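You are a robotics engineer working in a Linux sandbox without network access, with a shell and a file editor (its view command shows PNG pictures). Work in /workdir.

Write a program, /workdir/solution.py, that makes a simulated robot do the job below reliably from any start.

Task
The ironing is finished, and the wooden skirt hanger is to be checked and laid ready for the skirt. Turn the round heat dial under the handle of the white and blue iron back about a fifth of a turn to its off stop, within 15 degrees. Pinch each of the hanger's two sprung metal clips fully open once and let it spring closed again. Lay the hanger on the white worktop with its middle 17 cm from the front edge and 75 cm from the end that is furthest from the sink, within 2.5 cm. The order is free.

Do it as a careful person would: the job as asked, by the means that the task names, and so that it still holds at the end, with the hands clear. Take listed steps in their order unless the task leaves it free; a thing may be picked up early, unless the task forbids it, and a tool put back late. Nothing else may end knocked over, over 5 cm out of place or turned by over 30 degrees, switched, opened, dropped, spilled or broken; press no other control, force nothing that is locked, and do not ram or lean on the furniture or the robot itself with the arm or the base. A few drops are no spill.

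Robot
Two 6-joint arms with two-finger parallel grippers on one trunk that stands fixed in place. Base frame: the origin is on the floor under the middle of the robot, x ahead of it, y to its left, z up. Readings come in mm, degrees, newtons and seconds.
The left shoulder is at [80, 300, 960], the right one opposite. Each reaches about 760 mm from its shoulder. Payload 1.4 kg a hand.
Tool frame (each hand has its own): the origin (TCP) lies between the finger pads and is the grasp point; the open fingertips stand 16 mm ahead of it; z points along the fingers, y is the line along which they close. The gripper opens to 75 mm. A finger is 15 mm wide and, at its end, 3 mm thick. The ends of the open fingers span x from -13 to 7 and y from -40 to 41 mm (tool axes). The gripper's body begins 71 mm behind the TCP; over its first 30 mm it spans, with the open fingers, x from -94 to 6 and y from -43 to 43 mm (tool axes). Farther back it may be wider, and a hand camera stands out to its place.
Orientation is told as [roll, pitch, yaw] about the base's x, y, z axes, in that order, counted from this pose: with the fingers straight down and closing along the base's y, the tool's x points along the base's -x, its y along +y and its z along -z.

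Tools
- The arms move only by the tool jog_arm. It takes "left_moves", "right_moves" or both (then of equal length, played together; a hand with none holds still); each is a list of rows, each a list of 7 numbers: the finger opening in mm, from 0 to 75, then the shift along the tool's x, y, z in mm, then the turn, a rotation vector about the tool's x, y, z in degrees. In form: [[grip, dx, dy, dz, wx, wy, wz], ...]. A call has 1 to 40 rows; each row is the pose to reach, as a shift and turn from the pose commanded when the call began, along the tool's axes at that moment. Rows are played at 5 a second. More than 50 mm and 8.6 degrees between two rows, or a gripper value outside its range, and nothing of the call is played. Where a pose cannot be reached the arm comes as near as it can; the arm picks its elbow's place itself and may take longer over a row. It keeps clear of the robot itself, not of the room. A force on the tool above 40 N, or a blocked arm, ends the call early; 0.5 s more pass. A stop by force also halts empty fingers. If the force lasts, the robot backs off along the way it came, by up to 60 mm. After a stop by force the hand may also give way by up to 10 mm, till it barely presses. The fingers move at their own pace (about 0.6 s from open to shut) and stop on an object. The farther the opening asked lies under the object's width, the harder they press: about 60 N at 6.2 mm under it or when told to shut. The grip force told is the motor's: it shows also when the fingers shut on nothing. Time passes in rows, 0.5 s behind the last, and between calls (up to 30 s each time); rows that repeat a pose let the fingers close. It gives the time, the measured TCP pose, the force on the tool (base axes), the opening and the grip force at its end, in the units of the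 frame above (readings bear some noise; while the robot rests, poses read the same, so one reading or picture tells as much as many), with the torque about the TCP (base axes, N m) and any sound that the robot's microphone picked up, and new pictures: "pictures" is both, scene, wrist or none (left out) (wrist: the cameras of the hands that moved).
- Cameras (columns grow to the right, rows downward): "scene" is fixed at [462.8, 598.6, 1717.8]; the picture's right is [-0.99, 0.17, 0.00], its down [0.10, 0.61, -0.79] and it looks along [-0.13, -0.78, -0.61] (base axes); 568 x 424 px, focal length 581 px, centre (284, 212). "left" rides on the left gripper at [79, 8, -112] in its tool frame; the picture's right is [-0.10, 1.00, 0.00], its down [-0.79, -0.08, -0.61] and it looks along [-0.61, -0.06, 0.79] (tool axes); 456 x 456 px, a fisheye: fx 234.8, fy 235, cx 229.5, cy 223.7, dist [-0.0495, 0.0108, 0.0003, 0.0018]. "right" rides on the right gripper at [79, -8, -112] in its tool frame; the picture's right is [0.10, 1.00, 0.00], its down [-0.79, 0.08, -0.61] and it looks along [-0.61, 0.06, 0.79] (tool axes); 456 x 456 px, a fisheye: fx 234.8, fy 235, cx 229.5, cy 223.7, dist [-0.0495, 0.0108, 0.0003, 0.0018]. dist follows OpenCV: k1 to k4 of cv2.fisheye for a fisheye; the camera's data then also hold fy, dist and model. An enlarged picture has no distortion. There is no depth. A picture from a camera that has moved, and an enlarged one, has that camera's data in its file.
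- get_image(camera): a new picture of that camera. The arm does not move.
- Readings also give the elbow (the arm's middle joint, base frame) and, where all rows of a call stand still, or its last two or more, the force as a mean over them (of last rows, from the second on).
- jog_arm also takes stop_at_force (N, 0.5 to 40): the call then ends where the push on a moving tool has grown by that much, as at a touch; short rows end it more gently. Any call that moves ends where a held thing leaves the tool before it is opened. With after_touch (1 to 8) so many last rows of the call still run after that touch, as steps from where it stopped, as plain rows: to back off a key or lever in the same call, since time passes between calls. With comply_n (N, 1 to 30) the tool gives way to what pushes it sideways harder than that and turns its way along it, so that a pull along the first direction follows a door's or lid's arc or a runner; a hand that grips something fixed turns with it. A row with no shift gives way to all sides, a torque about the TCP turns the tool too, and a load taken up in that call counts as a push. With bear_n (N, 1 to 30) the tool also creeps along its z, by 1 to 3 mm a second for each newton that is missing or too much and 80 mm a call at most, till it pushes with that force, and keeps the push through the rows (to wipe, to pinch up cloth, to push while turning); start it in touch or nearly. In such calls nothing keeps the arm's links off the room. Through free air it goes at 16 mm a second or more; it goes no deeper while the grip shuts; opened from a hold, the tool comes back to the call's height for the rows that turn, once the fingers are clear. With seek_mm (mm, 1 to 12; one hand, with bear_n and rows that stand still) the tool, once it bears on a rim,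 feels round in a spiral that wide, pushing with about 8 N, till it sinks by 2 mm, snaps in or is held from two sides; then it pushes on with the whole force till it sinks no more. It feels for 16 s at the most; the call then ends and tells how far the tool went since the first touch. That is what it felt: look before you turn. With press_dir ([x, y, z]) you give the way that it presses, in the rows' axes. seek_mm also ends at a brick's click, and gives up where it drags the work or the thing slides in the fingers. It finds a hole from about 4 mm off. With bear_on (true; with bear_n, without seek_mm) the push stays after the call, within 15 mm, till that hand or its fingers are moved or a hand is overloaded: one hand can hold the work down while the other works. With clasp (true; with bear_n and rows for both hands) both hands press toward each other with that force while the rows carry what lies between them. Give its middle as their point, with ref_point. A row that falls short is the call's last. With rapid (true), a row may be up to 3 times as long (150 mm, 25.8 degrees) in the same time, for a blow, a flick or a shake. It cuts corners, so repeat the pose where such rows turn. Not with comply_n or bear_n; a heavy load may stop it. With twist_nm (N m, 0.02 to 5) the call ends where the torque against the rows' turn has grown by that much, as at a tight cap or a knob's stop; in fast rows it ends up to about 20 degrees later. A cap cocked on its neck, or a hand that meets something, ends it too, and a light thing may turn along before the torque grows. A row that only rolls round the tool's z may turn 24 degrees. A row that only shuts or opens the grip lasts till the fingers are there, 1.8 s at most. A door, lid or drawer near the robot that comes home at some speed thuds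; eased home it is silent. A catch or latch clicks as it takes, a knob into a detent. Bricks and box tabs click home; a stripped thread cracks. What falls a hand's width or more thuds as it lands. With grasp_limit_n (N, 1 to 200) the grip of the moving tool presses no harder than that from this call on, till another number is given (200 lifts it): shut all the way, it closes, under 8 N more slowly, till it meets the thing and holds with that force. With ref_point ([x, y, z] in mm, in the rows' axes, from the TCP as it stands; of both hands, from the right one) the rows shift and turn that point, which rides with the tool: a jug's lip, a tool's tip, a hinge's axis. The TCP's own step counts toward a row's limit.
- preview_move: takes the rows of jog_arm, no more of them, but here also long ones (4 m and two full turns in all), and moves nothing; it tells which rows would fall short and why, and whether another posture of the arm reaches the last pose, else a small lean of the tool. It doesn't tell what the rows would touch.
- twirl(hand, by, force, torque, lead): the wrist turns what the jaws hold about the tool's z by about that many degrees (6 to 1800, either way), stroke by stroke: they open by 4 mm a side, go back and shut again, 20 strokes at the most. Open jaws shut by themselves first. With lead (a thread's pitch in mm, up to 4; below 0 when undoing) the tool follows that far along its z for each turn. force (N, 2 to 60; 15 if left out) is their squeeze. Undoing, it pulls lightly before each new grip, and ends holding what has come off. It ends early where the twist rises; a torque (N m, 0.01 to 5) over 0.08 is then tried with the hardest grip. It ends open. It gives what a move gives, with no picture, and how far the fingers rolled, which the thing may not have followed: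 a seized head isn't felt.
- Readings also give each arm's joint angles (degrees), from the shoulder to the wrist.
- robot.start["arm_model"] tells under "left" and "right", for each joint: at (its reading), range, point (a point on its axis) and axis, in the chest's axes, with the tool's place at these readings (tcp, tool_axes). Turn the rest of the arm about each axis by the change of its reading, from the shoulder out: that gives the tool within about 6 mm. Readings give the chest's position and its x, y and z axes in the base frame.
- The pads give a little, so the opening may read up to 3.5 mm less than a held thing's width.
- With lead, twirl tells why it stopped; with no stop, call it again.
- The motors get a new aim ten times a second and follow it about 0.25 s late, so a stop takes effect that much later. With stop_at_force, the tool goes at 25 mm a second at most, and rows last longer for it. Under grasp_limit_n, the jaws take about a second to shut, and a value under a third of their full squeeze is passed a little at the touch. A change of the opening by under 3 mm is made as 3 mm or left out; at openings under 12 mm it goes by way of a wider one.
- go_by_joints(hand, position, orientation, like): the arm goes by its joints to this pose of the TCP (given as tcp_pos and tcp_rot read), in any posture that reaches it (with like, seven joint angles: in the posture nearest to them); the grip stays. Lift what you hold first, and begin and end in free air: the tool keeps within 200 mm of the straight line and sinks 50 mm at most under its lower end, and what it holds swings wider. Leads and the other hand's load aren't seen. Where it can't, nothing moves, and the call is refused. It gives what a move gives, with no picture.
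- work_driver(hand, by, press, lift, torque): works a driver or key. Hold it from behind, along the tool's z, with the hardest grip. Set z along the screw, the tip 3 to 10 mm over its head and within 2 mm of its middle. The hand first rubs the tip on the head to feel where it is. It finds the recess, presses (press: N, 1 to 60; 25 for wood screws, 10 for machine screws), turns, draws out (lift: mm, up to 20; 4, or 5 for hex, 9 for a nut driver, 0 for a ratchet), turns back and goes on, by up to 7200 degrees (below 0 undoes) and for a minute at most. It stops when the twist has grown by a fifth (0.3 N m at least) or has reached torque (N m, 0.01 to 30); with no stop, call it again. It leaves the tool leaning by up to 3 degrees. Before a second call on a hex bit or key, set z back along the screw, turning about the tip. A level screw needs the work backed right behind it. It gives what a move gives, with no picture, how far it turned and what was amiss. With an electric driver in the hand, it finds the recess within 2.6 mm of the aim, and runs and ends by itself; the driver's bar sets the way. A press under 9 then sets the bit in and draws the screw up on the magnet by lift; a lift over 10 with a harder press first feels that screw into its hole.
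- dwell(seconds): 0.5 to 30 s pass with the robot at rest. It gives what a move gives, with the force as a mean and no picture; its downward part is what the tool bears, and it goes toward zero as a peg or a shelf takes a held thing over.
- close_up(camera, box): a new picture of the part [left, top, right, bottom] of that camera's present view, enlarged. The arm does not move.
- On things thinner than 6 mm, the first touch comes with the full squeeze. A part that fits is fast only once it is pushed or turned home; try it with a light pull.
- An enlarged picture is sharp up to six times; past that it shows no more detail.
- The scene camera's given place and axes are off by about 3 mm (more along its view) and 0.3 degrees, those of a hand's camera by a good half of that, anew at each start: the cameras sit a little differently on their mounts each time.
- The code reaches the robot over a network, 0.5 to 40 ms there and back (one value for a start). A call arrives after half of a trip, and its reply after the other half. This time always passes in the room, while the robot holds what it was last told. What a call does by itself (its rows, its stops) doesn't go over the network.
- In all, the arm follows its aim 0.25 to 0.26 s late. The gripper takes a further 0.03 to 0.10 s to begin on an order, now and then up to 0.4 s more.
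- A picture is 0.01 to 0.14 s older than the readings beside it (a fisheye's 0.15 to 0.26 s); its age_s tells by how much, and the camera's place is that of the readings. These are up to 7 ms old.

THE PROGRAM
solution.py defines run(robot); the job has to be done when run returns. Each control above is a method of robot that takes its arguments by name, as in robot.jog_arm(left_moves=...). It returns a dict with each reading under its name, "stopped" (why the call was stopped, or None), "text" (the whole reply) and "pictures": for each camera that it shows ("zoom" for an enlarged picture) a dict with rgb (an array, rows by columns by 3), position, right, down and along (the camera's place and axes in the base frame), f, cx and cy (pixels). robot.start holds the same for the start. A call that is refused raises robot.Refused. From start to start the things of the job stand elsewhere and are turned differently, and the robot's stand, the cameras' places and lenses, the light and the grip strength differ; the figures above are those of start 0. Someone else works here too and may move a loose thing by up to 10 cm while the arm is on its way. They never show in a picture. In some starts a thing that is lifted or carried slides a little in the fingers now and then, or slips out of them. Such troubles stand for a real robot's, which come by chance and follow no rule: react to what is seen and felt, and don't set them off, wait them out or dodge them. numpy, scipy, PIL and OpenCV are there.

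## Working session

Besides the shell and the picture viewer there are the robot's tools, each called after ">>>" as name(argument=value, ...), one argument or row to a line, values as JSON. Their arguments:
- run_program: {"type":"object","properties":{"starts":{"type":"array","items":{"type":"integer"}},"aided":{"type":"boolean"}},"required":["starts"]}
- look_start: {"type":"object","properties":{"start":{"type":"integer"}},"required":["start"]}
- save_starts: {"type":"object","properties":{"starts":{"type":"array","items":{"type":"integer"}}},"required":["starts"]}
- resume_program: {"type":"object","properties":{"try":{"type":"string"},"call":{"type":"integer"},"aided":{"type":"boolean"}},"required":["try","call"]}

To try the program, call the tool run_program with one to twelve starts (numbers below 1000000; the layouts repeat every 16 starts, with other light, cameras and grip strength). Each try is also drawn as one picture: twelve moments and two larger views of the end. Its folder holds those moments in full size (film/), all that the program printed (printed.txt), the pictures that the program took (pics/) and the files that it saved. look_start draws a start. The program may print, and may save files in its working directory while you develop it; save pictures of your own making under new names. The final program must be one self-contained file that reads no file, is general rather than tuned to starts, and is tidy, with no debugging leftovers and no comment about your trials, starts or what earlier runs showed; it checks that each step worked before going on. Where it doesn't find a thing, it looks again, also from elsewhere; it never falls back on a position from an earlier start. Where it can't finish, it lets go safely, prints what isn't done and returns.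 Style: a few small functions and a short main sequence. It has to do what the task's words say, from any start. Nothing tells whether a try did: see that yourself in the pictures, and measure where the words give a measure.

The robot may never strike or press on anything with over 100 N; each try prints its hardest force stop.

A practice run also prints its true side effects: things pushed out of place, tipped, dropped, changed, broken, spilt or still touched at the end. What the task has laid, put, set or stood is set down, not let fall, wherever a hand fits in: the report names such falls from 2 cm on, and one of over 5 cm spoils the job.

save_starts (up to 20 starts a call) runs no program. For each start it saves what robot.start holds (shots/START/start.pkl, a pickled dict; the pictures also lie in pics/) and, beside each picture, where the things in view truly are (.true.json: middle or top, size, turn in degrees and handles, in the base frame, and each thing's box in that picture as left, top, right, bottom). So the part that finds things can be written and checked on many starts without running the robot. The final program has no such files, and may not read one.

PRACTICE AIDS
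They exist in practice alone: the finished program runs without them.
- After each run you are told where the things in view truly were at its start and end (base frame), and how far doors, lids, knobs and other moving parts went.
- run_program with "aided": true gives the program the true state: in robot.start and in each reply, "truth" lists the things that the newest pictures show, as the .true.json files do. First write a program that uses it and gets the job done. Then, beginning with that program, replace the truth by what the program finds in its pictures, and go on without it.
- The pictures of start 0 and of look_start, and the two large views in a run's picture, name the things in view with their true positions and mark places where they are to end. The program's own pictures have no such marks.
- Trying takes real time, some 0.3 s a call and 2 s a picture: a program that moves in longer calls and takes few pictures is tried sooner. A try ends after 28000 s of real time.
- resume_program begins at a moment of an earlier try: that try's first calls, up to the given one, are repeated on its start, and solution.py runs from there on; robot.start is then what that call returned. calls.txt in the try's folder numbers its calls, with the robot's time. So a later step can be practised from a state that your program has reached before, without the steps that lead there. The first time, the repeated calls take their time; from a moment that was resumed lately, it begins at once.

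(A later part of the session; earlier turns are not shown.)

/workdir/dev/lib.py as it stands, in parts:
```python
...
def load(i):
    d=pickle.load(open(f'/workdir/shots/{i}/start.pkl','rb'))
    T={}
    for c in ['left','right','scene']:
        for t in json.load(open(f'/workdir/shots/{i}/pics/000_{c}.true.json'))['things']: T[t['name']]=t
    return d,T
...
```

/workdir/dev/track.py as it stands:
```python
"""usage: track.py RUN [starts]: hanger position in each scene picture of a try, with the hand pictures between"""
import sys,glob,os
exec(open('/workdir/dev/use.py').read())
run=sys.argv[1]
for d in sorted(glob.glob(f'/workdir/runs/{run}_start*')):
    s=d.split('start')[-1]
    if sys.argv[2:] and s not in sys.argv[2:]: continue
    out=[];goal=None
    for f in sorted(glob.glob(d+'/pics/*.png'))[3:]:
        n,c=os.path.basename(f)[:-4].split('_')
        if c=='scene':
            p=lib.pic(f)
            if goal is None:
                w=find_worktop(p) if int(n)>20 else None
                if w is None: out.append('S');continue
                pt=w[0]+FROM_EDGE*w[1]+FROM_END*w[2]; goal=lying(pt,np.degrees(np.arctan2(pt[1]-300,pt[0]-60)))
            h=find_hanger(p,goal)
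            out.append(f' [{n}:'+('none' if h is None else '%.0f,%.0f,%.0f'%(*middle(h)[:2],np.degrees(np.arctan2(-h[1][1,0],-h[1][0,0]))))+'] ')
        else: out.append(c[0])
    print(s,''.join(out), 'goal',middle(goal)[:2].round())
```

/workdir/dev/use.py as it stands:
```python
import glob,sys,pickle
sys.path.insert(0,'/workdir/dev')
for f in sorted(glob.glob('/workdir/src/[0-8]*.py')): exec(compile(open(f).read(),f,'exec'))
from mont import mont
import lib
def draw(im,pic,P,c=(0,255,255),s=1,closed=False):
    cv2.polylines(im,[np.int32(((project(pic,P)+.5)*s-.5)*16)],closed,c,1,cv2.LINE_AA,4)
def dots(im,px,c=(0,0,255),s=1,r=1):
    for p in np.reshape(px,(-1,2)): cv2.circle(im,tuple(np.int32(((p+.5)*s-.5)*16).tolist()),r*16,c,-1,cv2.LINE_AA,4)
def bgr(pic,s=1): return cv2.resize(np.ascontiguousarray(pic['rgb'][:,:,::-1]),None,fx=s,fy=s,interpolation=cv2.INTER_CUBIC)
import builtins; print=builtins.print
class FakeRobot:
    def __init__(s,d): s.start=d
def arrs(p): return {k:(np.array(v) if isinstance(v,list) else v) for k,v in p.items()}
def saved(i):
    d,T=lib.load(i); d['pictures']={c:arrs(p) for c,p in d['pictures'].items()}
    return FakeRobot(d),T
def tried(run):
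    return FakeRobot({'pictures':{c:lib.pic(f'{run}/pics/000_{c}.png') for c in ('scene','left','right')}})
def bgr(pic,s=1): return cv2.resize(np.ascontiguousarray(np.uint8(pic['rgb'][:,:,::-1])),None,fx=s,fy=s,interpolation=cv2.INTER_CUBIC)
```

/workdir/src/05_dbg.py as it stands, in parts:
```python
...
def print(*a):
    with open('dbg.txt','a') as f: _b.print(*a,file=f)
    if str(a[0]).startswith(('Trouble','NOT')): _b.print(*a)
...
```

>>> run_program(
  starts=[1036,1037,1038,1039,1040,1041,1042,1043,1044,1045,1046,1047],
)

```text
start 1036: the program ran to its end; ended at 311 s after 161 calls; force stops 0; side effects: none; picture: runs/043_start1036/film.png
truly, at the start (base frame, mm): steam iron heat dial middle [575.0, -521.0, 1018.0], turned to 70.0 degrees (shut 0.0, open 270.0); skirt hanger left clip middle [587.0, -230.0, 923.0], turned to -0.0 degrees (shut 0.0, open 22.0); skirt hanger right clip middle [367.0, -230.0, 923.0], turned to -0.0 degrees (shut 0.0, open 22.0); skirt hanger middle [477.0, -251.0, 916.0], turned -180.0 degrees; white worktop top [480.0, -100.0, 910.0], turned -180.0 degrees; washer programme dial middle [299.0, 220.0, 754.0], turned to 0.0 degrees (shut 0.0, open 300.0); washer start button middle [305.0, 423.0, 730.0], slid to -0.0 (shut 0.0, open 3.0); washer extra rinse button middle [305.0, 467.0, 730.0], slid to -0.0 (shut 0.0, open 3.0); steam iron middle [569.0, -519.0, 1035.0], turned 160.0 degrees; washer spin speed button middle [305.0, 511.0, 730.0], slid to -0.0 (shut 0.0, open 3.0); steam iron cord middle [621.0, -588.0, 918.0]
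truly, at the end (base frame, mm): steam iron heat dial middle [575.0, -521.0, 1018.0], turned to 0.0 degrees (shut 0.0, open 270.0); skirt hanger left clip middle [593.0, 77.0, 923.0], turned to -0.0 degrees (shut 0.0, open 22.0); skirt hanger right clip middle [396.0, 176.0, 923.0], turned to -0.0 degrees (shut 0.0, open 22.0); skirt hanger middle [486.0, 108.0, 916.0], turned 153.0 degrees; white worktop top [480.0, -100.0, 910.0], turned -180.0 degrees; washer spin speed button middle [305.0, 511.0, 730.0], slid to -0.0 (shut 0.0, open 3.0); washer extra rinse button middle [305.0, 467.0, 730.0], slid to -0.0 (shut 0.0, open 3.0); boiler mains switch middle [211.0, -637.0, 1101.0], turned to 10.0 degrees (shut -10.0, open 10.0); washer start button middle [305.0, 423.0, 730.0], slid to -0.0 (shut 0.0, open 3.0); steam iron middle [569.0, -519.0, 1035.0], turned 160.0 degrees; detergent drawer middle [367.0, 660.0, 736.0], slid to 0.0 (shut 0.0, open 150.0); steam iron cord middle [621.0, -588.0, 918.0]
truly, parts that move: steam iron heat dial turns from 0 (shut) to 270 (open) degrees: 70 at the start, -0 to 70 on the way, 0 at the end; skirt hanger left clip turns from 0 (shut) to 22 (open) degrees: -0 at the start, -0 to 22 on the way, -0 at the end; skirt hanger right clip turns from 0 (shut) to 22 (open) degrees: -0 at the start, -0 to 22 on the way, -0 at the end; washer programme dial turns from 0 (shut) to 300 (open) degrees: 0 at the start, 0 to 0 on the way, 0 at the end; washer start button slides from 0 (shut) to 3 (open) mm: -0 at the start, -0 to -0 on the way, -0 at the end; washer extra rinse button slides from 0 (shut) to 3 (open) mm: -0 at the start, -0 to -0 on the way, -0 at the end; washer spin speed button slides from 0 (shut) to 3 (open) mm: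 -0 at the start, -0 to -0 on the way, -0 at the end; detergent drawer slides from 0 (shut) to 150 (open) mm: 0 at the start, 0 to 0 on the way, 0 at the end
Trouble in the step 'lay the hanger in its place': the left arm stopped in row 9 (left hand): the held thing left the tool; the commanded pose is now the measured one

start 1037: the program ran to its end; ended at 209 s after 109 calls; force stops 0; side effects: none; picture: runs/043_start1037/film.png
truly, at the start (base frame, mm): steam iron heat dial middle [575.0, -521.0, 1018.0], turned to 70.0 degrees (shut 0.0, open 270.0); skirt hanger left clip middle [575.0, -186.0, 923.0], turned to -0.0 degrees (shut 0.0, open 22.0); skirt hanger right clip middle [355.0, -186.0, 923.0], turned to -0.0 degrees (shut 0.0, open 22.0); skirt hanger middle [465.0, -207.0, 916.0], turned -180.0 degrees; white worktop top [480.0, -100.0, 910.0], turned -180.0 degrees; washer programme dial middle [299.0, 220.0, 754.0], turned to 0.0 degrees (shut 0.0, open 300.0); washer start button middle [305.0, 423.0, 730.0], slid to -0.0 (shut 0.0, open 3.0); washer extra rinse button middle [305.0, 467.0, 730.0], slid to -0.0 (shut 0.0, open 3.0); steam iron middle [569.0, -519.0, 1035.0], turned 160.0 degrees; washer spin speed button middle [305.0, 511.0, 730.0], slid to -0.0 (shut 0.0, open 3.0); steam iron cord middle [621.0, -588.0, 918.0]
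truly, at the end (base frame, mm): steam iron heat dial middle [575.0, -521.0, 1018.0], turned to 0.0 degrees (shut 0.0, open 270.0); skirt hanger left clip middle [594.0, 67.0, 923.0], turned to -0.0 degrees (shut 0.0, open 22.0); skirt hanger right clip middle [399.0, 167.0, 923.0], turned to -0.0 degrees (shut 0.0, open 22.0); skirt hanger middle [487.0, 99.0, 916.0], turned 153.0 degrees; white worktop top [480.0, -100.0, 910.0], turned -180.0 degrees; washer spin speed button middle [305.0, 511.0, 730.0], slid to -0.0 (shut 0.0, open 3.0); washer extra rinse button middle [305.0, 467.0, 730.0], slid to -0.0 (shut 0.0, open 3.0); washer start button middle [305.0, 423.0, 730.0], slid to -0.0 (shut 0.0, open 3.0); boiler mains switch middle [211.0, -637.0, 1101.0], turned to 10.0 degrees (shut -10.0, open 10.0); steam iron middle [569.0, -519.0, 1035.0], turned 160.0 degrees; detergent drawer middle [367.0, 660.0, 736.0], slid to 0.0 (shut 0.0, open 150.0); steam iron cord middle [621.0, -588.0, 918.0]; washer programme dial middle [299.0, 220.0, 754.0], turned to 0.0 degrees (shut 0.0, open 300.0)
truly, parts that move: steam iron heat dial turns from 0 (shut) to 270 (open) degrees: 70 at the start, -0 to 70 on the way, 0 at the end; skirt hanger left clip turns from 0 (shut) to 22 (open) degrees: -0 at the start, -0 to 22 on the way, -0 at the end; skirt hanger right clip turns from 0 (shut) to 22 (open) degrees: -0 at the start, -0 to 22 on the way, -0 at the end; washer programme dial turns from 0 (shut) to 300 (open) degrees: 0 at the start, 0 to 0 on the way, 0 at the end; washer start button slides from 0 (shut) to 3 (open) mm: -0 at the start, -0 to -0 on the way, -0 at the end; washer extra rinse button slides from 0 (shut) to 3 (open) mm: -0 at the start,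 -0 to -0 on the way, -0 at the end; washer spin speed button slides from 0 (shut) to 3 (open) mm: -0 at the start, -0 to -0 on the way, -0 at the end; detergent drawer slides from 0 (shut) to 150 (open) mm: 0 at the start, 0 to 0 on the way, 0 at the end

start 1038: the program ran to its end; ended at 248 s after 128 calls; force stops 0; side effects: none; picture: runs/043_start1038/film.png
truly, at the start (base frame, mm): steam iron heat dial middle [575.0, -621.0, 1018.0], turned to 70.0 degrees (shut 0.0, open 270.0); skirt hanger left clip middle [551.0, -194.0, 923.0], turned to -0.0 degrees (shut 0.0, open 22.0); skirt hanger right clip middle [331.0, -194.0, 923.0], turned to -0.0 degrees (shut 0.0, open 22.0); skirt hanger middle [441.0, -215.0, 916.0], turned -180.0 degrees; white worktop top [480.0, -200.0, 910.0], turned -180.0 degrees; boiler mains switch middle [211.0, -737.0, 1101.0], turned to 10.0 degrees (shut -10.0, open 10.0); washer start button middle [305.0, 323.0, 730.0], slid to -0.0 (shut 0.0, open 3.0); washer extra rinse button middle [305.0, 367.0, 730.0], slid to -0.0 (shut 0.0, open 3.0); washer spin speed button middle [305.0, 411.0, 730.0], slid to -0.0 (shut 0.0, open 3.0); washer programme dial middle [299.0, 120.0, 754.0], turned to 0.0 degrees (shut 0.0, open 300.0); steam iron middle [569.0, -619.0, 1035.0], turned 160.0 degrees; detergent drawer middle [367.0, 560.0, 736.0], slid to 0.0 (shut 0.0, open 150.0); handkerchief middle [718.0, 372.0, 918.0], its own corners [[817.0, 483.0, 919.0], [610.0, 468.0, 918.0], [619.0, 261.0, 918.0], [826.0, 274.0, 918.0]], 100% lying open
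truly, at the end (base frame, mm): steam iron heat dial middle [575.0, -621.0, 1018.0], turned to 0.0 degrees (shut 0.0, open 270.0); skirt hanger left clip middle [580.0, -45.0, 923.0], turned to -0.0 degrees (shut 0.0, open 22.0); skirt hanger right clip middle [401.0, 82.0, 923.0], turned to -0.0 degrees (shut 0.0, open 22.0); skirt hanger middle [478.0, 2.0, 916.0], turned 144.0 degrees; white worktop top [480.0, -200.0, 910.0], turned -180.0 degrees; washer spin speed button middle [305.0, 411.0, 730.0], slid to -0.0 (shut 0.0, open 3.0); detergent drawer middle [367.0, 560.0, 736.0], slid to 0.0 (shut 0.0, open 150.0); washer extra rinse button middle [305.0, 367.0, 730.0], slid to -0.0 (shut 0.0, open 3.0); washer start button middle [305.0, 323.0, 730.0], slid to -0.0 (shut 0.0, open 3.0); bucket handle middle [349.0, -69.0, 666.0], turned to -0.0 degrees (shut 0.0, open 200.0); steam iron middle [569.0, -619.0, 1035.0], turned 160.0 degrees
truly, parts that move: steam iron heat dial turns from 0 (shut) to 270 (open) degrees: 70 at the start, -0 to 70 on the way, 0 at the end; skirt hanger left clip turns from 0 (shut) to 22 (open) degrees: -0 at the start, -0 to 22 on the way, -0 at the end; skirt hanger right clip turns from 0 (shut) to 22 (open) degrees: -0 at the start, -0 to 22 on the way, -0 at the end; boiler mains switch turns from -10 (shut) to 10 (open) degrees: 10 at the start, 10 to 10 on the way, 10 at the end; washer start button slides from 0 (shut) to 3 (open) mm: -0 at the start, -0 to -0 on the way, -0 at the end; washer extra rinse button slides from 0 (shut) to 3 (open) mm: -0 at the start, -0 to -0 on the way, -0 at the end; washer spin speed button slides from 0 (shut) to 3 (open) mm: -0 at the start, -0 to -0 on the way, -0 at the end; washer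 programme dial turns from 0 (shut) to 300 (open) degrees: 0 at the start, 0 to 0 on the way, 0 at the end
Trouble in the step 'pinch both clips': the left arm stopped in row 8 (left hand): the held thing left the tool; the commanded pose is now the measured one

start 1039: the program ran to its end; ended at 245 s after 128 calls; force stops 0; side effects: none; picture: runs/043_start1039/film.png
truly, at the start (base frame, mm): steam iron heat dial middle [575.0, -421.0, 1018.0], turned to 70.0 degrees (shut 0.0, open 270.0); skirt hanger left clip middle [582.0, -126.0, 923.0], turned to -0.0 degrees (shut 0.0, open 22.0); skirt hanger right clip middle [362.0, -126.0, 923.0], turned to -0.0 degrees (shut 0.0, open 22.0); skirt hanger middle [472.0, -147.0, 916.0], turned -180.0 degrees; white worktop top [480.0, 0.0, 910.0], turned -180.0 degrees; washer start button middle [305.0, 523.0, 730.0], slid to -0.0 (shut 0.0, open 3.0); washer programme dial middle [299.0, 320.0, 754.0], turned to 0.0 degrees (shut 0.0, open 300.0); washer extra rinse button middle [305.0, 567.0, 730.0], slid to -0.0 (shut 0.0, open 3.0); steam iron middle [569.0, -419.0, 1035.0], turned 160.0 degrees; washer spin speed button middle [305.0, 611.0, 730.0], slid to -0.0 (shut 0.0, open 3.0); steam iron cord middle [621.0, -488.0, 918.0]; detergent drawer middle [367.0, 760.0, 736.0], slid to 0.0 (shut 0.0, open 150.0)
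truly, at the end (base frame, mm): steam iron heat dial middle [577.0, -421.0, 1018.0], turned to 0.0 degrees (shut 0.0, open 270.0); skirt hanger left clip middle [596.0, 191.0, 923.0], turned to -0.0 degrees (shut 0.0, open 22.0); skirt hanger right clip middle [381.0, 236.0, 923.0], turned to -0.0 degrees (shut 0.0, open 22.0); skirt hanger middle [484.0, 193.0, 916.0], turned 168.0 degrees; white worktop top [480.0, 0.0, 910.0], turned -180.0 degrees; boiler mains switch middle [211.0, -537.0, 1101.0], turned to 10.0 degrees (shut -10.0, open 10.0); steam iron middle [571.0, -418.0, 1035.0], turned 159.0 degrees; washer start button middle [305.0, 523.0, 730.0], slid to -0.0 (shut 0.0, open 3.0); washer extra rinse button middle [305.0, 567.0, 730.0], slid to -0.0 (shut 0.0, open 3.0); washer spin speed button middle [305.0, 611.0, 730.0], slid to -0.0 (shut 0.0, open 3.0); washer programme dial middle [299.0, 320.0, 754.0], turned to 0.0 degrees (shut 0.0, open 300.0); steam iron cord middle [622.0, -487.0, 918.0]; detergent drawer middle [367.0, 760.0, 736.0], slid to 0.0 (shut 0.0, open 150.0)
truly, parts that move: steam iron heat dial turns from 0 (shut) to 270 (open) degrees: 70 at the start, -0 to 70 on the way, 0 at the end; skirt hanger left clip turns from 0 (shut) to 22 (open) degrees: -0 at the start, -0 to 22 on the way, -0 at the end; skirt hanger right clip turns from 0 (shut) to 22 (open) degrees: -0 at the start, -0 to 22 on the way, -0 at the end; washer start button slides from 0 (shut) to 3 (open) mm: -0 at the start, -0 to -0 on the way, -0 at the end; washer programme dial turns from 0 (shut) to 300 (open) degrees: 0 at the start, 0 to 0 on the way, 0 at the end; washer extra rinse button slides from 0 (shut) to 3 (open) mm: -0 at the start, -0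 to -0 on the way, -0 at the end; washer spin speed button slides from 0 (shut) to 3 (open) mm: -0 at the start, -0 to -0 on the way, -0 at the end; detergent drawer slides from 0 (shut) to 150 (open) mm: 0 at the start, 0 to 0 on the way, 0 at the end
Trouble in the step 'pinch both clips': the left arm stopped in row 9 (left hand): the held thing left the tool; the commanded pose is now the measured one

start 1040: the program ran to its end; ended at 276 s after 142 calls; force stops 0; side effects: none; picture: runs/043_start1040/film.png
truly, at the start (base frame, mm): steam iron heat dial middle [575.0, -571.0, 1018.0], turned to 70.0 degrees (shut 0.0, open 270.0); skirt hanger left clip middle [553.0, -176.0, 923.0], turned to -0.0 degrees (shut 0.0, open 22.0); skirt hanger right clip middle [333.0, -176.0, 923.0], turned to -0.0 degrees (shut 0.0, open 22.0); skirt hanger middle [443.0, -197.0, 916.0], turned -180.0 degrees; white worktop top [480.0, -150.0, 910.0], turned -180.0 degrees; washer programme dial middle [299.0, 170.0, 754.0], turned to 0.0 degrees (shut 0.0, open 300.0); washer start button middle [305.0, 373.0, 730.0], slid to -0.0 (shut 0.0, open 3.0); washer extra rinse button middle [305.0, 417.0, 730.0], slid to -0.0 (shut 0.0, open 3.0); washer spin speed button middle [305.0, 461.0, 730.0], slid to -0.0 (shut 0.0, open 3.0); steam iron middle [569.0, -569.0, 1035.0], turned 160.0 degrees; detergent drawer middle [367.0, 610.0, 736.0], slid to 0.0 (shut 0.0, open 150.0); steam iron cord middle [621.0, -638.0, 918.0]; handkerchief middle [718.0, 422.0, 918.0], its own corners [[817.0, 533.0, 919.0], [610.0, 518.0, 918.0], [619.0, 311.0, 918.0], [826.0, 324.0, 918.0]], 100% lying open
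truly, at the end (base frame, mm): steam iron heat dial middle [575.0, -571.0, 1018.0], turned to 0.0 degrees (shut 0.0, open 270.0); skirt hanger left clip middle [585.0, 17.0, 923.0], turned to -0.0 degrees (shut 0.0, open 22.0); skirt hanger right clip middle [396.0, 130.0, 923.0], turned to -0.0 degrees (shut 0.0, open 22.0); skirt hanger middle [480.0, 55.0, 916.0], turned 149.0 degrees; white worktop top [480.0, -150.0, 910.0], turned -180.0 degrees; washer spin speed button middle [305.0, 461.0, 730.0], slid to -0.0 (shut 0.0, open 3.0); washer extra rinse button middle [305.0, 417.0, 730.0], slid to -0.0 (shut 0.0, open 3.0); detergent drawer middle [367.0, 610.0, 736.0], slid to 0.0 (shut 0.0, open 150.0); washer start button middle [305.0, 373.0, 730.0], slid to -0.0 (shut 0.0, open 3.0); steam iron middle [569.0, -569.0, 1035.0], turned 160.0 degrees
truly, parts that move: steam iron heat dial turns from 0 (shut) to 270 (open) degrees: 70 at the start, -0 to 70 on the way, 0 at the end; skirt hanger left clip turns from 0 (shut) to 22 (open) degrees: -0 at the start, -0 to 22 on the way, -0 at the end; skirt hanger right clip turns from 0 (shut) to 22 (open) degrees: -0 at the start, -0 to 22 on the way, -0 at the end; washer programme dial turns from 0 (shut) to 300 (open) degrees: 0 at the start, 0 to 0 on the way, 0 at the end; washer start button slides from 0 (shut) to 3 (open) mm: -0 at the start, -0 to -0 on the way, -0 at the end; washer extra rinse button slides from 0 (shut) to 3 (open) mm: -0 at the start, -0 to -0 on the way, -0 at the end; washer spin speed button slides from 0 (shut) to 3 (open) mm: -0 at the start, -0 to -0 on the way, -0 at the end; detergent drawer slides from 0 (shut) to 150 (open) mm: 0 at the start, 0 to 0 on the way, 0 at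 the end
Trouble in the step 'pinch both clips': the hanger is no longer where it was seen

start 1041: the program ran to its end; ended at 295 s after 155 calls; force stops 0; side effects: none; picture: runs/043_start1041/film.png
truly, at the start (base frame, mm): steam iron heat dial middle [625.0, -471.0, 1018.0], turned to 70.0 degrees (shut 0.0, open 270.0); skirt hanger left clip middle [629.0, -260.0, 923.0], turned to -0.0 degrees (shut 0.0, open 22.0); skirt hanger right clip middle [409.0, -260.0, 923.0], turned to -0.0 degrees (shut 0.0, open 22.0); skirt hanger middle [519.0, -281.0, 916.0], turned -180.0 degrees; white worktop top [530.0, -50.0, 910.0], turned -180.0 degrees; washer programme dial middle [349.0, 270.0, 754.0], turned to 0.0 degrees (shut 0.0, open 300.0); washer start button middle [355.0, 473.0, 730.0], slid to -0.0 (shut 0.0, open 3.0); washer extra rinse button middle [355.0, 517.0, 730.0], slid to -0.0 (shut 0.0, open 3.0); washer spin speed button middle [355.0, 561.0, 730.0], slid to -0.0 (shut 0.0, open 3.0); bucket handle middle [399.0, 81.0, 666.0], turned to -0.0 degrees (shut 0.0, open 200.0); steam iron middle [619.0, -469.0, 1035.0], turned 160.0 degrees; steam iron cord middle [671.0, -538.0, 918.0]; bucket middle [452.0, 5.0, 601.0], turned -180.0 degrees; detergent drawer middle [417.0, 710.0, 736.0], slid to 0.0 (shut 0.0, open 150.0)
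truly, at the end (base frame, mm): steam iron heat dial middle [625.0, -471.0, 1018.0], turned to 0.0 degrees (shut 0.0, open 270.0); skirt hanger left clip middle [642.0, 138.0, 923.0], turned to -0.0 degrees (shut 0.0, open 22.0); skirt hanger right clip middle [430.0, 198.0, 923.0], turned to -0.0 degrees (shut 0.0, open 22.0); skirt hanger middle [530.0, 148.0, 916.0], turned 164.0 degrees; white worktop top [530.0, -50.0, 910.0], turned -180.0 degrees; washer extra rinse button middle [355.0, 517.0, 730.0], slid to -0.0 (shut 0.0, open 3.0); washer spin speed button middle [355.0, 561.0, 730.0], slid to -0.0 (shut 0.0, open 3.0); washer start button middle [355.0, 473.0, 730.0], slid to -0.0 (shut 0.0, open 3.0); steam iron middle [619.0, -469.0, 1035.0], turned 160.0 degrees; washer programme dial middle [349.0, 270.0, 754.0], turned to 0.0 degrees (shut 0.0, open 300.0); detergent drawer middle [417.0, 710.0, 736.0], slid to 0.0 (shut 0.0, open 150.0)
truly, parts that move: steam iron heat dial turns from 0 (shut) to 270 (open) degrees: 70 at the start, -0 to 70 on the way, 0 at the end; skirt hanger left clip turns from 0 (shut) to 22 (open) degrees: -0 at the start, -0 to 22 on the way, -0 at the end; skirt hanger right clip turns from 0 (shut) to 22 (open) degrees: -0 at the start, -0 to 22 on the way, -0 at the end; washer programme dial turns from 0 (shut) to 300 (open) degrees: 0 at the start, 0 to 0 on the way, 0 at the end; washer start button slides from 0 (shut) to 3 (open) mm: -0 at the start, -0 to -0 on the way, -0 at the end; washer extra rinse button slides from 0 (shut) to 3 (open) mm: -0 at the start, -0 to -0 on the way, -0 at the end; washer spin speed button slides from 0 (shut) to 3 (open) mm: -0 at the start, -0 to -0 on the way, -0 at the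 end; bucket handle turns from 0 (shut) to 200 (open) degrees: -0 at the start, -0 to -0 on the way, -0 at the end
Trouble in the step 'lay the hanger in its place': the left arm stopped in row 7 (left hand): the held thing left the tool; the commanded pose is now the measured one

start 1042: the program ran to its end; ended at 248 s after 130 calls; force stops 0; side effects: none; picture: runs/043_start1042/film.png
truly, at the start (base frame, mm): steam iron heat dial middle [575.0, -421.0, 1018.0], turned to 70.0 degrees (shut 0.0, open 270.0); skirt hanger left clip middle [576.0, -85.0, 923.0], turned to -0.0 degrees (shut 0.0, open 22.0); skirt hanger right clip middle [356.0, -85.0, 923.0], turned to -0.0 degrees (shut 0.0, open 22.0); skirt hanger middle [466.0, -106.0, 916.0], turned -180.0 degrees; white worktop top [480.0, 0.0, 910.0], turned -180.0 degrees; washer programme dial middle [299.0, 320.0, 754.0], turned to 0.0 degrees (shut 0.0, open 300.0); washer start button middle [305.0, 523.0, 730.0], slid to -0.0 (shut 0.0, open 3.0); washer extra rinse button middle [305.0, 567.0, 730.0], slid to -0.0 (shut 0.0, open 3.0); steam iron middle [569.0, -419.0, 1035.0], turned 160.0 degrees; washer spin speed button middle [305.0, 611.0, 730.0], slid to -0.0 (shut 0.0, open 3.0); steam iron cord middle [621.0, -488.0, 918.0]; detergent drawer middle [367.0, 760.0, 736.0], slid to 0.0 (shut 0.0, open 150.0)
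truly, at the end (base frame, mm): steam iron heat dial middle [575.0, -421.0, 1018.0], turned to 0.0 degrees (shut 0.0, open 270.0); skirt hanger left clip middle [589.0, 197.0, 923.0], turned to -0.0 degrees (shut 0.0, open 22.0); skirt hanger right clip middle [374.0, 244.0, 923.0], turned to -0.0 degrees (shut 0.0, open 22.0); skirt hanger middle [477.0, 200.0, 916.0], turned 168.0 degrees; white worktop top [480.0, 0.0, 910.0], turned -180.0 degrees; steam iron middle [569.0, -419.0, 1035.0], turned 160.0 degrees; washer start button middle [305.0, 523.0, 730.0], slid to -0.0 (shut 0.0, open 3.0); washer extra rinse button middle [305.0, 567.0, 730.0], slid to -0.0 (shut 0.0, open 3.0); washer programme dial middle [299.0, 320.0, 754.0], turned to 0.0 degrees (shut 0.0, open 300.0); steam iron cord middle [621.0, -488.0, 918.0]
truly, parts that move: steam iron heat dial turns from 0 (shut) to 270 (open) degrees: 70 at the start, -0 to 70 on the way, 0 at the end; skirt hanger left clip turns from 0 (shut) to 22 (open) degrees: -0 at the start, -0 to 22 on the way, -0 at the end; skirt hanger right clip turns from 0 (shut) to 22 (open) degrees: -0 at the start, -0 to 22 on the way, -0 at the end; washer programme dial turns from 0 (shut) to 300 (open) degrees: 0 at the start, 0 to 0 on the way, 0 at the end; washer start button slides from 0 (shut) to 3 (open) mm: -0 at the start, -0 to -0 on the way, -0 at the end; washer extra rinse button slides from 0 (shut) to 3 (open) mm: -0 at the start, -0 to -0 on the way, -0 at the end; washer spin speed button slides from 0 (shut) to 3 (open) mm: -0 at the start, -0 to -0 on the way, -0 at the end; detergent drawer slides from 0 (shut) to 150 (open) mm: 0 at the start, 0 to 0 on the way, 0 at the end

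start 1043: the program ran to its end; ended at 249 s after 132 calls; force stops 0; side effects: none; picture: runs/043_start1043/film.png
truly, at the start (base frame, mm): steam iron heat dial middle [625.0, -521.0, 1018.0], turned to 70.0 degrees (shut 0.0, open 270.0); skirt hanger left clip middle [601.0, -115.0, 923.0], turned to -0.0 degrees (shut 0.0, open 22.0); skirt hanger right clip middle [381.0, -115.0, 923.0], turned to -0.0 degrees (shut 0.0, open 22.0); skirt hanger middle [491.0, -136.0, 916.0], turned -180.0 degrees; white worktop top [530.0, -100.0, 910.0], turned -180.0 degrees; washer programme dial middle [349.0, 220.0, 754.0], turned to 0.0 degrees (shut 0.0, open 300.0); washer start button middle [355.0, 423.0, 730.0], slid to -0.0 (shut 0.0, open 3.0); washer extra rinse button middle [355.0, 467.0, 730.0], slid to -0.0 (shut 0.0, open 3.0); washer spin speed button middle [355.0, 511.0, 730.0], slid to -0.0 (shut 0.0, open 3.0); bucket handle middle [399.0, 31.0, 666.0], turned to -0.0 degrees (shut 0.0, open 200.0); detergent drawer middle [417.0, 660.0, 736.0], slid to 0.0 (shut 0.0, open 150.0); boiler mains switch middle [261.0, -637.0, 1101.0], turned to 10.0 degrees (shut -10.0, open 10.0); bucket middle [452.0, -45.0, 601.0], turned -180.0 degrees; steam iron middle [619.0, -519.0, 1035.0], turned 160.0 degrees
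truly, at the end (base frame, mm): steam iron heat dial middle [625.0, -521.0, 1018.0], turned to 0.0 degrees (shut 0.0, open 270.0); skirt hanger left clip middle [642.0, 77.0, 923.0], turned to -0.0 degrees (shut 0.0, open 22.0); skirt hanger right clip middle [439.0, 164.0, 923.0], turned to -0.0 degrees (shut 0.0, open 22.0); skirt hanger middle [532.0, 101.0, 916.0], turned 157.0 degrees; white worktop top [530.0, -100.0, 910.0], turned -180.0 degrees; boiler mains switch middle [261.0, -637.0, 1101.0], turned to 10.0 degrees (shut -10.0, open 10.0); washer spin speed button middle [355.0, 511.0, 730.0], slid to -0.0 (shut 0.0, open 3.0); washer extra rinse button middle [355.0, 467.0, 730.0], slid to -0.0 (shut 0.0, open 3.0); washer start button middle [355.0, 423.0, 730.0], slid to -0.0 (shut 0.0, open 3.0); steam iron middle [619.0, -519.0, 1035.0], turned 160.0 degrees; detergent drawer middle [417.0, 660.0, 736.0], slid to 0.0 (shut 0.0, open 150.0)
truly, parts that move: steam iron heat dial turns from 0 (shut) to 270 (open) degrees: 70 at the start, -0 to 70 on the way, 0 at the end; skirt hanger left clip turns from 0 (shut) to 22 (open) degrees: -0 at the start, -0 to 22 on the way, -0 at the end; skirt hanger right clip turns from 0 (shut) to 22 (open) degrees: -0 at the start, -0 to 22 on the way, -0 at the end; washer programme dial turns from 0 (shut) to 300 (open) degrees: 0 at the start, 0 to 0 on the way, 0 at the end; washer start button slides from 0 (shut) to 3 (open) mm: -0 at the start, -0 to -0 on the way, -0 at the end; washer extra rinse button slides from 0 (shut) to 3 (open) mm: -0 at the start, -0 to -0 on the way, -0 at the end; washer spin speed button slides from 0 (shut) to 3 (open) mm: -0 at the start, -0 to -0 on the way, -0 at the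 end; bucket handle turns from 0 (shut) to 200 (open) degrees: -0 at the start, -0 to -0 on the way, -0 at the end

start 1044: the program ran to its end; ended at 232 s after 119 calls; force stops 0; side effects: none; picture: runs/043_start1044/film.png
truly, at the start (base frame, mm): steam iron heat dial middle [625.0, -471.0, 1018.0], turned to 70.0 degrees (shut 0.0, open 270.0); skirt hanger left clip middle [606.0, -162.0, 923.0], turned to -0.0 degrees (shut 0.0, open 22.0); skirt hanger right clip middle [386.0, -162.0, 923.0], turned to -0.0 degrees (shut 0.0, open 22.0); skirt hanger middle [496.0, -183.0, 916.0], turned -180.0 degrees; white worktop top [530.0, -50.0, 910.0], turned -180.0 degrees; washer programme dial middle [349.0, 270.0, 754.0], turned to 0.0 degrees (shut 0.0, open 300.0); washer start button middle [355.0, 473.0, 730.0], slid to -0.0 (shut 0.0, open 3.0); washer extra rinse button middle [355.0, 517.0, 730.0], slid to -0.0 (shut 0.0, open 3.0); washer spin speed button middle [355.0, 561.0, 730.0], slid to -0.0 (shut 0.0, open 3.0); bucket handle middle [399.0, 81.0, 666.0], turned to -0.0 degrees (shut 0.0, open 200.0); boiler mains switch middle [261.0, -587.0, 1101.0], turned to 10.0 degrees (shut -10.0, open 10.0); steam iron middle [619.0, -469.0, 1035.0], turned 160.0 degrees; steam iron cord middle [671.0, -538.0, 918.0]; bucket middle [452.0, 5.0, 601.0], turned -180.0 degrees
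truly, at the end (base frame, mm): steam iron heat dial middle [625.0, -471.0, 1018.0], turned to 0.0 degrees (shut 0.0, open 270.0); skirt hanger left clip middle [648.0, 135.0, 923.0], turned to -0.0 degrees (shut 0.0, open 22.0); skirt hanger right clip middle [437.0, 197.0, 923.0], turned to -0.0 degrees (shut 0.0, open 22.0); skirt hanger middle [537.0, 146.0, 916.0], turned 164.0 degrees; white worktop top [530.0, -50.0, 910.0], turned -180.0 degrees; washer extra rinse button middle [355.0, 517.0, 730.0], slid to -0.0 (shut 0.0, open 3.0); washer spin speed button middle [355.0, 561.0, 730.0], slid to -0.0 (shut 0.0, open 3.0); washer start button middle [355.0, 473.0, 730.0], slid to -0.0 (shut 0.0, open 3.0); steam iron middle [619.0, -469.0, 1035.0], turned 160.0 degrees; washer programme dial middle [349.0, 270.0, 754.0], turned to 0.0 degrees (shut 0.0, open 300.0); detergent drawer middle [417.0, 710.0, 736.0], slid to 0.0 (shut 0.0, open 150.0); steam iron cord middle [671.0, -538.0, 918.0]
truly, parts that move: steam iron heat dial turns from 0 (shut) to 270 (open) degrees: 70 at the start, -0 to 70 on the way, 0 at the end; skirt hanger left clip turns from 0 (shut) to 22 (open) degrees: -0 at the start, -0 to 22 on the way, -0 at the end; skirt hanger right clip turns from 0 (shut) to 22 (open) degrees: -0 at the start, -0 to 22 on the way, -0 at the end; washer programme dial turns from 0 (shut) to 300 (open) degrees: 0 at the start, 0 to 0 on the way, 0 at the end; washer start button slides from 0 (shut) to 3 (open) mm: -0 at the start, -0 to -0 on the way, -0 at the end; washer extra rinse button slides from 0 (shut) to 3 (open) mm: -0 at the start, -0 to -0 on the way, -0 at the end; washer spin speed button slides from 0 (shut) to 3 (open) mm: -0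 at the start, -0 to -0 on the way, -0 at the end; bucket handle turns from 0 (shut) to 200 (open) degrees: -0 at the start, -0 to -0 on the way, -0 at the end

start 1045: the program ran to its end; ended at 292 s after 154 calls; force stops 0; side effects: none; picture: runs/043_start1045/film.png
truly, at the start (base frame, mm): steam iron heat dial middle [625.0, -521.0, 1018.0], turned to 70.0 degrees (shut 0.0, open 270.0); skirt hanger left clip middle [619.0, -261.0, 923.0], turned to -0.0 degrees (shut 0.0, open 22.0); skirt hanger right clip middle [399.0, -261.0, 923.0], turned to -0.0 degrees (shut 0.0, open 22.0); skirt hanger middle [509.0, -282.0, 916.0], turned -180.0 degrees; white worktop top [530.0, -100.0, 910.0], turned -180.0 degrees; washer programme dial middle [349.0, 220.0, 754.0], turned to 0.0 degrees (shut 0.0, open 300.0); washer start button middle [355.0, 423.0, 730.0], slid to -0.0 (shut 0.0, open 3.0); washer extra rinse button middle [355.0, 467.0, 730.0], slid to -0.0 (shut 0.0, open 3.0); washer spin speed button middle [355.0, 511.0, 730.0], slid to -0.0 (shut 0.0, open 3.0); bucket handle middle [399.0, 31.0, 666.0], turned to -0.0 degrees (shut 0.0, open 200.0); detergent drawer middle [417.0, 660.0, 736.0], slid to 0.0 (shut 0.0, open 150.0); bucket middle [452.0, -45.0, 601.0], turned -180.0 degrees; steam iron middle [619.0, -519.0, 1035.0], turned 160.0 degrees
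truly, at the end (base frame, mm): steam iron heat dial middle [625.0, -521.0, 1018.0], turned to 0.0 degrees (shut 0.0, open 270.0); skirt hanger left clip middle [644.0, 87.0, 923.0], turned to -0.0 degrees (shut 0.0, open 22.0); skirt hanger right clip middle [436.0, 159.0, 923.0], turned to -0.0 degrees (shut 0.0, open 22.0); skirt hanger middle [533.0, 103.0, 916.0], turned 161.0 degrees; white worktop top [530.0, -100.0, 910.0], turned -180.0 degrees; washer spin speed button middle [355.0, 511.0, 730.0], slid to -0.0 (shut 0.0, open 3.0); washer extra rinse button middle [355.0, 467.0, 730.0], slid to -0.0 (shut 0.0, open 3.0); washer start button middle [355.0, 423.0, 730.0], slid to -0.0 (shut 0.0, open 3.0); steam iron middle [619.0, -519.0, 1035.0], turned 160.0 degrees; detergent drawer middle [417.0, 660.0, 736.0], slid to 0.0 (shut 0.0, open 150.0)
truly, parts that move: steam iron heat dial turns from 0 (shut) to 270 (open) degrees: 70 at the start, -0 to 70 on the way, 0 at the end; skirt hanger left clip turns from 0 (shut) to 22 (open) degrees: -0 at the start, -0 to 22 on the way, -0 at the end; skirt hanger right clip turns from 0 (shut) to 22 (open) degrees: -0 at the start, -0 to 22 on the way, -0 at the end; washer programme dial turns from 0 (shut) to 300 (open) degrees: 0 at the start, 0 to 0 on the way, 0 at the end; washer start button slides from 0 (shut) to 3 (open) mm: -0 at the start, -0 to -0 on the way, -0 at the end; washer extra rinse button slides from 0 (shut) to 3 (open) mm: -0 at the start, -0 to -0 on the way, -0 at the end; washer spin speed button slides from 0 (shut) to 3 (open) mm: -0 at the start, -0 to -0 on the way, -0 at the end; bucket handle turns from 0 (shut) to 200 (open) degrees: -0 at the start, -0 to -0 on the way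, -0 at the end
Trouble in the step 'pinch both clips': the hanger is no longer where it was seen
Trouble in the step 'pinch both clips': the hanger is no longer where it was seen

start 1046: the program ran to its end; ended at 205 s after 109 calls; force stops 0; side effects: none; picture: runs/043_start1046/film.png
truly, at the start (base frame, mm): steam iron heat dial middle [575.0, -571.0, 1018.0], turned to 70.0 degrees (shut 0.0, open 270.0); skirt hanger left clip middle [562.0, -155.0, 923.0], turned to -0.0 degrees (shut 0.0, open 22.0); skirt hanger right clip middle [342.0, -155.0, 923.0], turned to -0.0 degrees (shut 0.0, open 22.0); skirt hanger middle [452.0, -176.0, 916.0], turned -180.0 degrees; white worktop top [480.0, -150.0, 910.0], turned -180.0 degrees; washer programme dial middle [299.0, 170.0, 754.0], turned to 0.0 degrees (shut 0.0, open 300.0); washer start button middle [305.0, 373.0, 730.0], slid to -0.0 (shut 0.0, open 3.0); washer extra rinse button middle [305.0, 417.0, 730.0], slid to -0.0 (shut 0.0, open 3.0); washer spin speed button middle [305.0, 461.0, 730.0], slid to -0.0 (shut 0.0, open 3.0); steam iron middle [569.0, -569.0, 1035.0], turned 160.0 degrees; detergent drawer middle [367.0, 610.0, 736.0], slid to 0.0 (shut 0.0, open 150.0); steam iron cord middle [621.0, -638.0, 918.0]; handkerchief middle [718.0, 422.0, 918.0], its own corners [[817.0, 533.0, 919.0], [610.0, 518.0, 918.0], [619.0, 311.0, 918.0], [826.0, 324.0, 918.0]], 100% lying open
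truly, at the end (base frame, mm): steam iron heat dial middle [575.0, -571.0, 1018.0], turned to 0.0 degrees (shut 0.0, open 270.0); skirt hanger left clip middle [589.0, 20.0, 923.0], turned to -0.0 degrees (shut 0.0, open 22.0); skirt hanger right clip middle [399.0, 131.0, 923.0], turned to -0.0 degrees (shut 0.0, open 22.0); skirt hanger middle [483.0, 57.0, 916.0], turned 150.0 degrees; white worktop top [480.0, -150.0, 910.0], turned -180.0 degrees; washer spin speed button middle [305.0, 461.0, 730.0], slid to -0.0 (shut 0.0, open 3.0); washer extra rinse button middle [305.0, 417.0, 730.0], slid to -0.0 (shut 0.0, open 3.0); detergent drawer middle [367.0, 610.0, 736.0], slid to 0.0 (shut 0.0, open 150.0); washer start button middle [305.0, 373.0, 730.0], slid to -0.0 (shut 0.0, open 3.0); steam iron middle [569.0, -569.0, 1035.0], turned 160.0 degrees; boiler mains switch middle [211.0, -687.0, 1101.0], turned to 10.0 degrees (shut -10.0, open 10.0)
truly, parts that move: steam iron heat dial turns from 0 (shut) to 270 (open) degrees: 70 at the start, -0 to 70 on the way, 0 at the end; skirt hanger left clip turns from 0 (shut) to 22 (open) degrees: -0 at the start, -0 to 22 on the way, -0 at the end; skirt hanger right clip turns from 0 (shut) to 22 (open) degrees: -0 at the start, -0 to 22 on the way, -0 at the end; washer programme dial turns from 0 (shut) to 300 (open) degrees: 0 at the start, 0 to 0 on the way, 0 at the end; washer start button slides from 0 (shut) to 3 (open) mm: -0 at the start, -0 to -0 on the way, -0 at the end; washer extra rinse button slides from 0 (shut) to 3 (open) mm: -0 at the start, -0 to -0 on the way, -0 at the end; washer spin speed button slides from 0 (shut) to 3 (open) mm: -0 at the start, -0 to -0 on the way, -0 at the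 end; detergent drawer slides from 0 (shut) to 150 (open) mm: 0 at the start, 0 to 0 on the way, 0 at the end

start 1047: the program ran to its end; ended at 248 s after 128 calls; force stops 0; side effects: none; picture: runs/043_start1047/film.png
truly, at the start (base frame, mm): steam iron heat dial middle [575.0, -571.0, 1018.0], turned to 70.0 degrees (shut 0.0, open 270.0); skirt hanger left clip middle [595.0, -148.0, 923.0], turned to -0.0 degrees (shut 0.0, open 22.0); skirt hanger right clip middle [375.0, -148.0, 923.0], turned to -0.0 degrees (shut 0.0, open 22.0); skirt hanger middle [485.0, -169.0, 916.0], turned -180.0 degrees; white worktop top [480.0, -150.0, 910.0], turned -180.0 degrees; washer programme dial middle [299.0, 170.0, 754.0], turned to 0.0 degrees (shut 0.0, open 300.0); washer start button middle [305.0, 373.0, 730.0], slid to -0.0 (shut 0.0, open 3.0); washer extra rinse button middle [305.0, 417.0, 730.0], slid to -0.0 (shut 0.0, open 3.0); washer spin speed button middle [305.0, 461.0, 730.0], slid to -0.0 (shut 0.0, open 3.0); steam iron middle [569.0, -569.0, 1035.0], turned 160.0 degrees; detergent drawer middle [367.0, 610.0, 736.0], slid to 0.0 (shut 0.0, open 150.0); steam iron cord middle [621.0, -638.0, 918.0]; handkerchief middle [718.0, 422.0, 918.0], its own corners [[817.0, 533.0, 919.0], [610.0, 518.0, 918.0], [619.0, 311.0, 918.0], [826.0, 324.0, 918.0]], 100% lying open
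truly, at the end (base frame, mm): steam iron heat dial middle [575.0, -571.0, 1018.0], turned to 0.0 degrees (shut 0.0, open 270.0); skirt hanger left clip middle [578.0, 10.0, 923.0], turned to -0.0 degrees (shut 0.0, open 22.0); skirt hanger right clip middle [390.0, 124.0, 923.0], turned to -0.0 degrees (shut 0.0, open 22.0); skirt hanger middle [473.0, 50.0, 916.0], turned 149.0 degrees; white worktop top [480.0, -150.0, 910.0], turned -180.0 degrees; washer spin speed button middle [305.0, 461.0, 730.0], slid to -0.0 (shut 0.0, open 3.0); washer extra rinse button middle [305.0, 417.0, 730.0], slid to -0.0 (shut 0.0, open 3.0); washer start button middle [305.0, 373.0, 730.0], slid to -0.0 (shut 0.0, open 3.0); detergent drawer middle [367.0, 610.0, 736.0], slid to 0.0 (shut 0.0, open 150.0); steam iron middle [569.0, -569.0, 1035.0], turned 160.0 degrees
truly, parts that move: steam iron heat dial turns from 0 (shut) to 270 (open) degrees: 70 at the start, -0 to 70 on the way, 0 at the end; skirt hanger left clip turns from 0 (shut) to 22 (open) degrees: -0 at the start, -0 to 22 on the way, -0 at the end; skirt hanger right clip turns from 0 (shut) to 22 (open) degrees: -0 at the start, -0 to 22 on the way, -0 at the end; washer programme dial turns from 0 (shut) to 300 (open) degrees: 0 at the start, 0 to 0 on the way, 0 at the end; washer start button slides from 0 (shut) to 3 (open) mm: -0 at the start, -0 to -0 on the way, -0 at the end; washer extra rinse button slides from 0 (shut) to 3 (open) mm: -0 at the start, -0 to -0 on the way, -0 at the end; washer spin speed button slides from 0 (shut) to 3 (open) mm: -0 at the start, -0 to -0 on the way, -0 at the end; detergent drawer slides from 0 (shut) to 150 (open) mm: 0 at the start, 0 to 0 on the way, 0 at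 the end
```

```bash
cd /workdir; cmp solution.py runs/043_start1047/solution.py && echo identical; grep -nEi 'DBG|debug|trial|truth|open\(|pickle|earlier run' solution.py; python3 - <<'E'
import numpy as np,glob,json
end={1036:(486,108,480,-100),1037:(487,99,480,-100),1038:(478,2,480,-200),1039:(484,193,480,0),1040:(480,55,480,-150),1041:(530,148,530,-50),1042:(477,200,480,0),1043:(532,101,530,-100),1044:(537,146,530,-50),1045:(533,103,530,-100),1046:(483,57,480,-150),1047:(473,50,480,-150)}
for s,(x,y,a,b) in end.items():
    d=np.array([x-a+10,y-b-200])
    cams=[json.load(open(f)) for f in sorted(glob.glob(f'runs/043_start{s}/pics/*_right.json'))]
    n=sum(1 for c in cams if c['along'][1]>0.3 and c['position'][2]<1150 and c['position'][1]>-330)
    print(s,'from mark %.0f'%np.linalg.norm(d),'from edge',141+d[0],'from 170/750 point %.0f'%np.linalg.norm(d-[29,0]),'pinch looks',n)
E
python3 dev/track.py 043 1040 1045 2>&1 | cut -c1-400; python3 dev/track.py 042 1032 322 2>&1 | cut -c1-400
```

```text
identical
1036 from mark 18 from edge 157 from 170/750 point 15 pinch looks 0
1037 from mark 17 from edge 158 from 170/750 point 12 pinch looks 0
1038 from mark 8 from edge 149 from 170/750 point 21 pinch looks 0
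1039 from mark 16 from edge 155 from 170/750 point 17 pinch looks 0
1040 from mark 11 from edge 151 from 170/750 point 20 pinch looks 0
1041 from mark 10 from edge 151 from 170/750 point 19 pinch looks 0
1042 from mark 7 from edge 148 from 170/750 point 22 pinch looks 0
1043 from mark 12 from edge 153 from 170/750 point 17 pinch looks 0
1044 from mark 17 from edge 158 from 170/750 point 13 pinch looks 0
1045 from mark 13 from edge 154 from 170/750 point 16 pinch looks 0
1046 from mark 15 from edge 154 from 170/750 point 17 pinch looks 0
1047 from mark 3 from edge 144 from 170/750 point 26 pinch looks 0
1040 Srzrzrzrzrzrz [040:439,-196,-1]  [041:439,-196,-1] r [055:477,-116,-0] rr [081:412,-56,-10] llrrrrrr [148:487,54,-32] ll [173:478,54,-31]  goal [475.  54.]
1045 Srzrzrzrzrzrz [043:510,-269,0]  [044:510,-269,0] rr [061:515,-345,-10] rr [076:515,-345,-10] rr [101:471,-27,-12] llrrrrrr [163:537,104,-20] ll [185:534,109,-19]  goal [533. 122.]
1032 Srzrzrzrzrzrz [041:454,-192,-0]  [042:454,-192,-0] rr [069:416,-42,-8] llrrrrrr [134:480,45,-30] ll [147:482,-47,-29] ll [170:478,48,-30] ll [192:478,52,-30]  goal [478.  62.]
322 Srzrzrzrzrzrz [043:465,-112,-0]  [044:465,-112,-0] rr [072:408,-39,-12] llrrrrrr [137:474,185,-13] ll [149:466,262,-9] ll [171:477,200,-14]  goal [476. 193.]
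```

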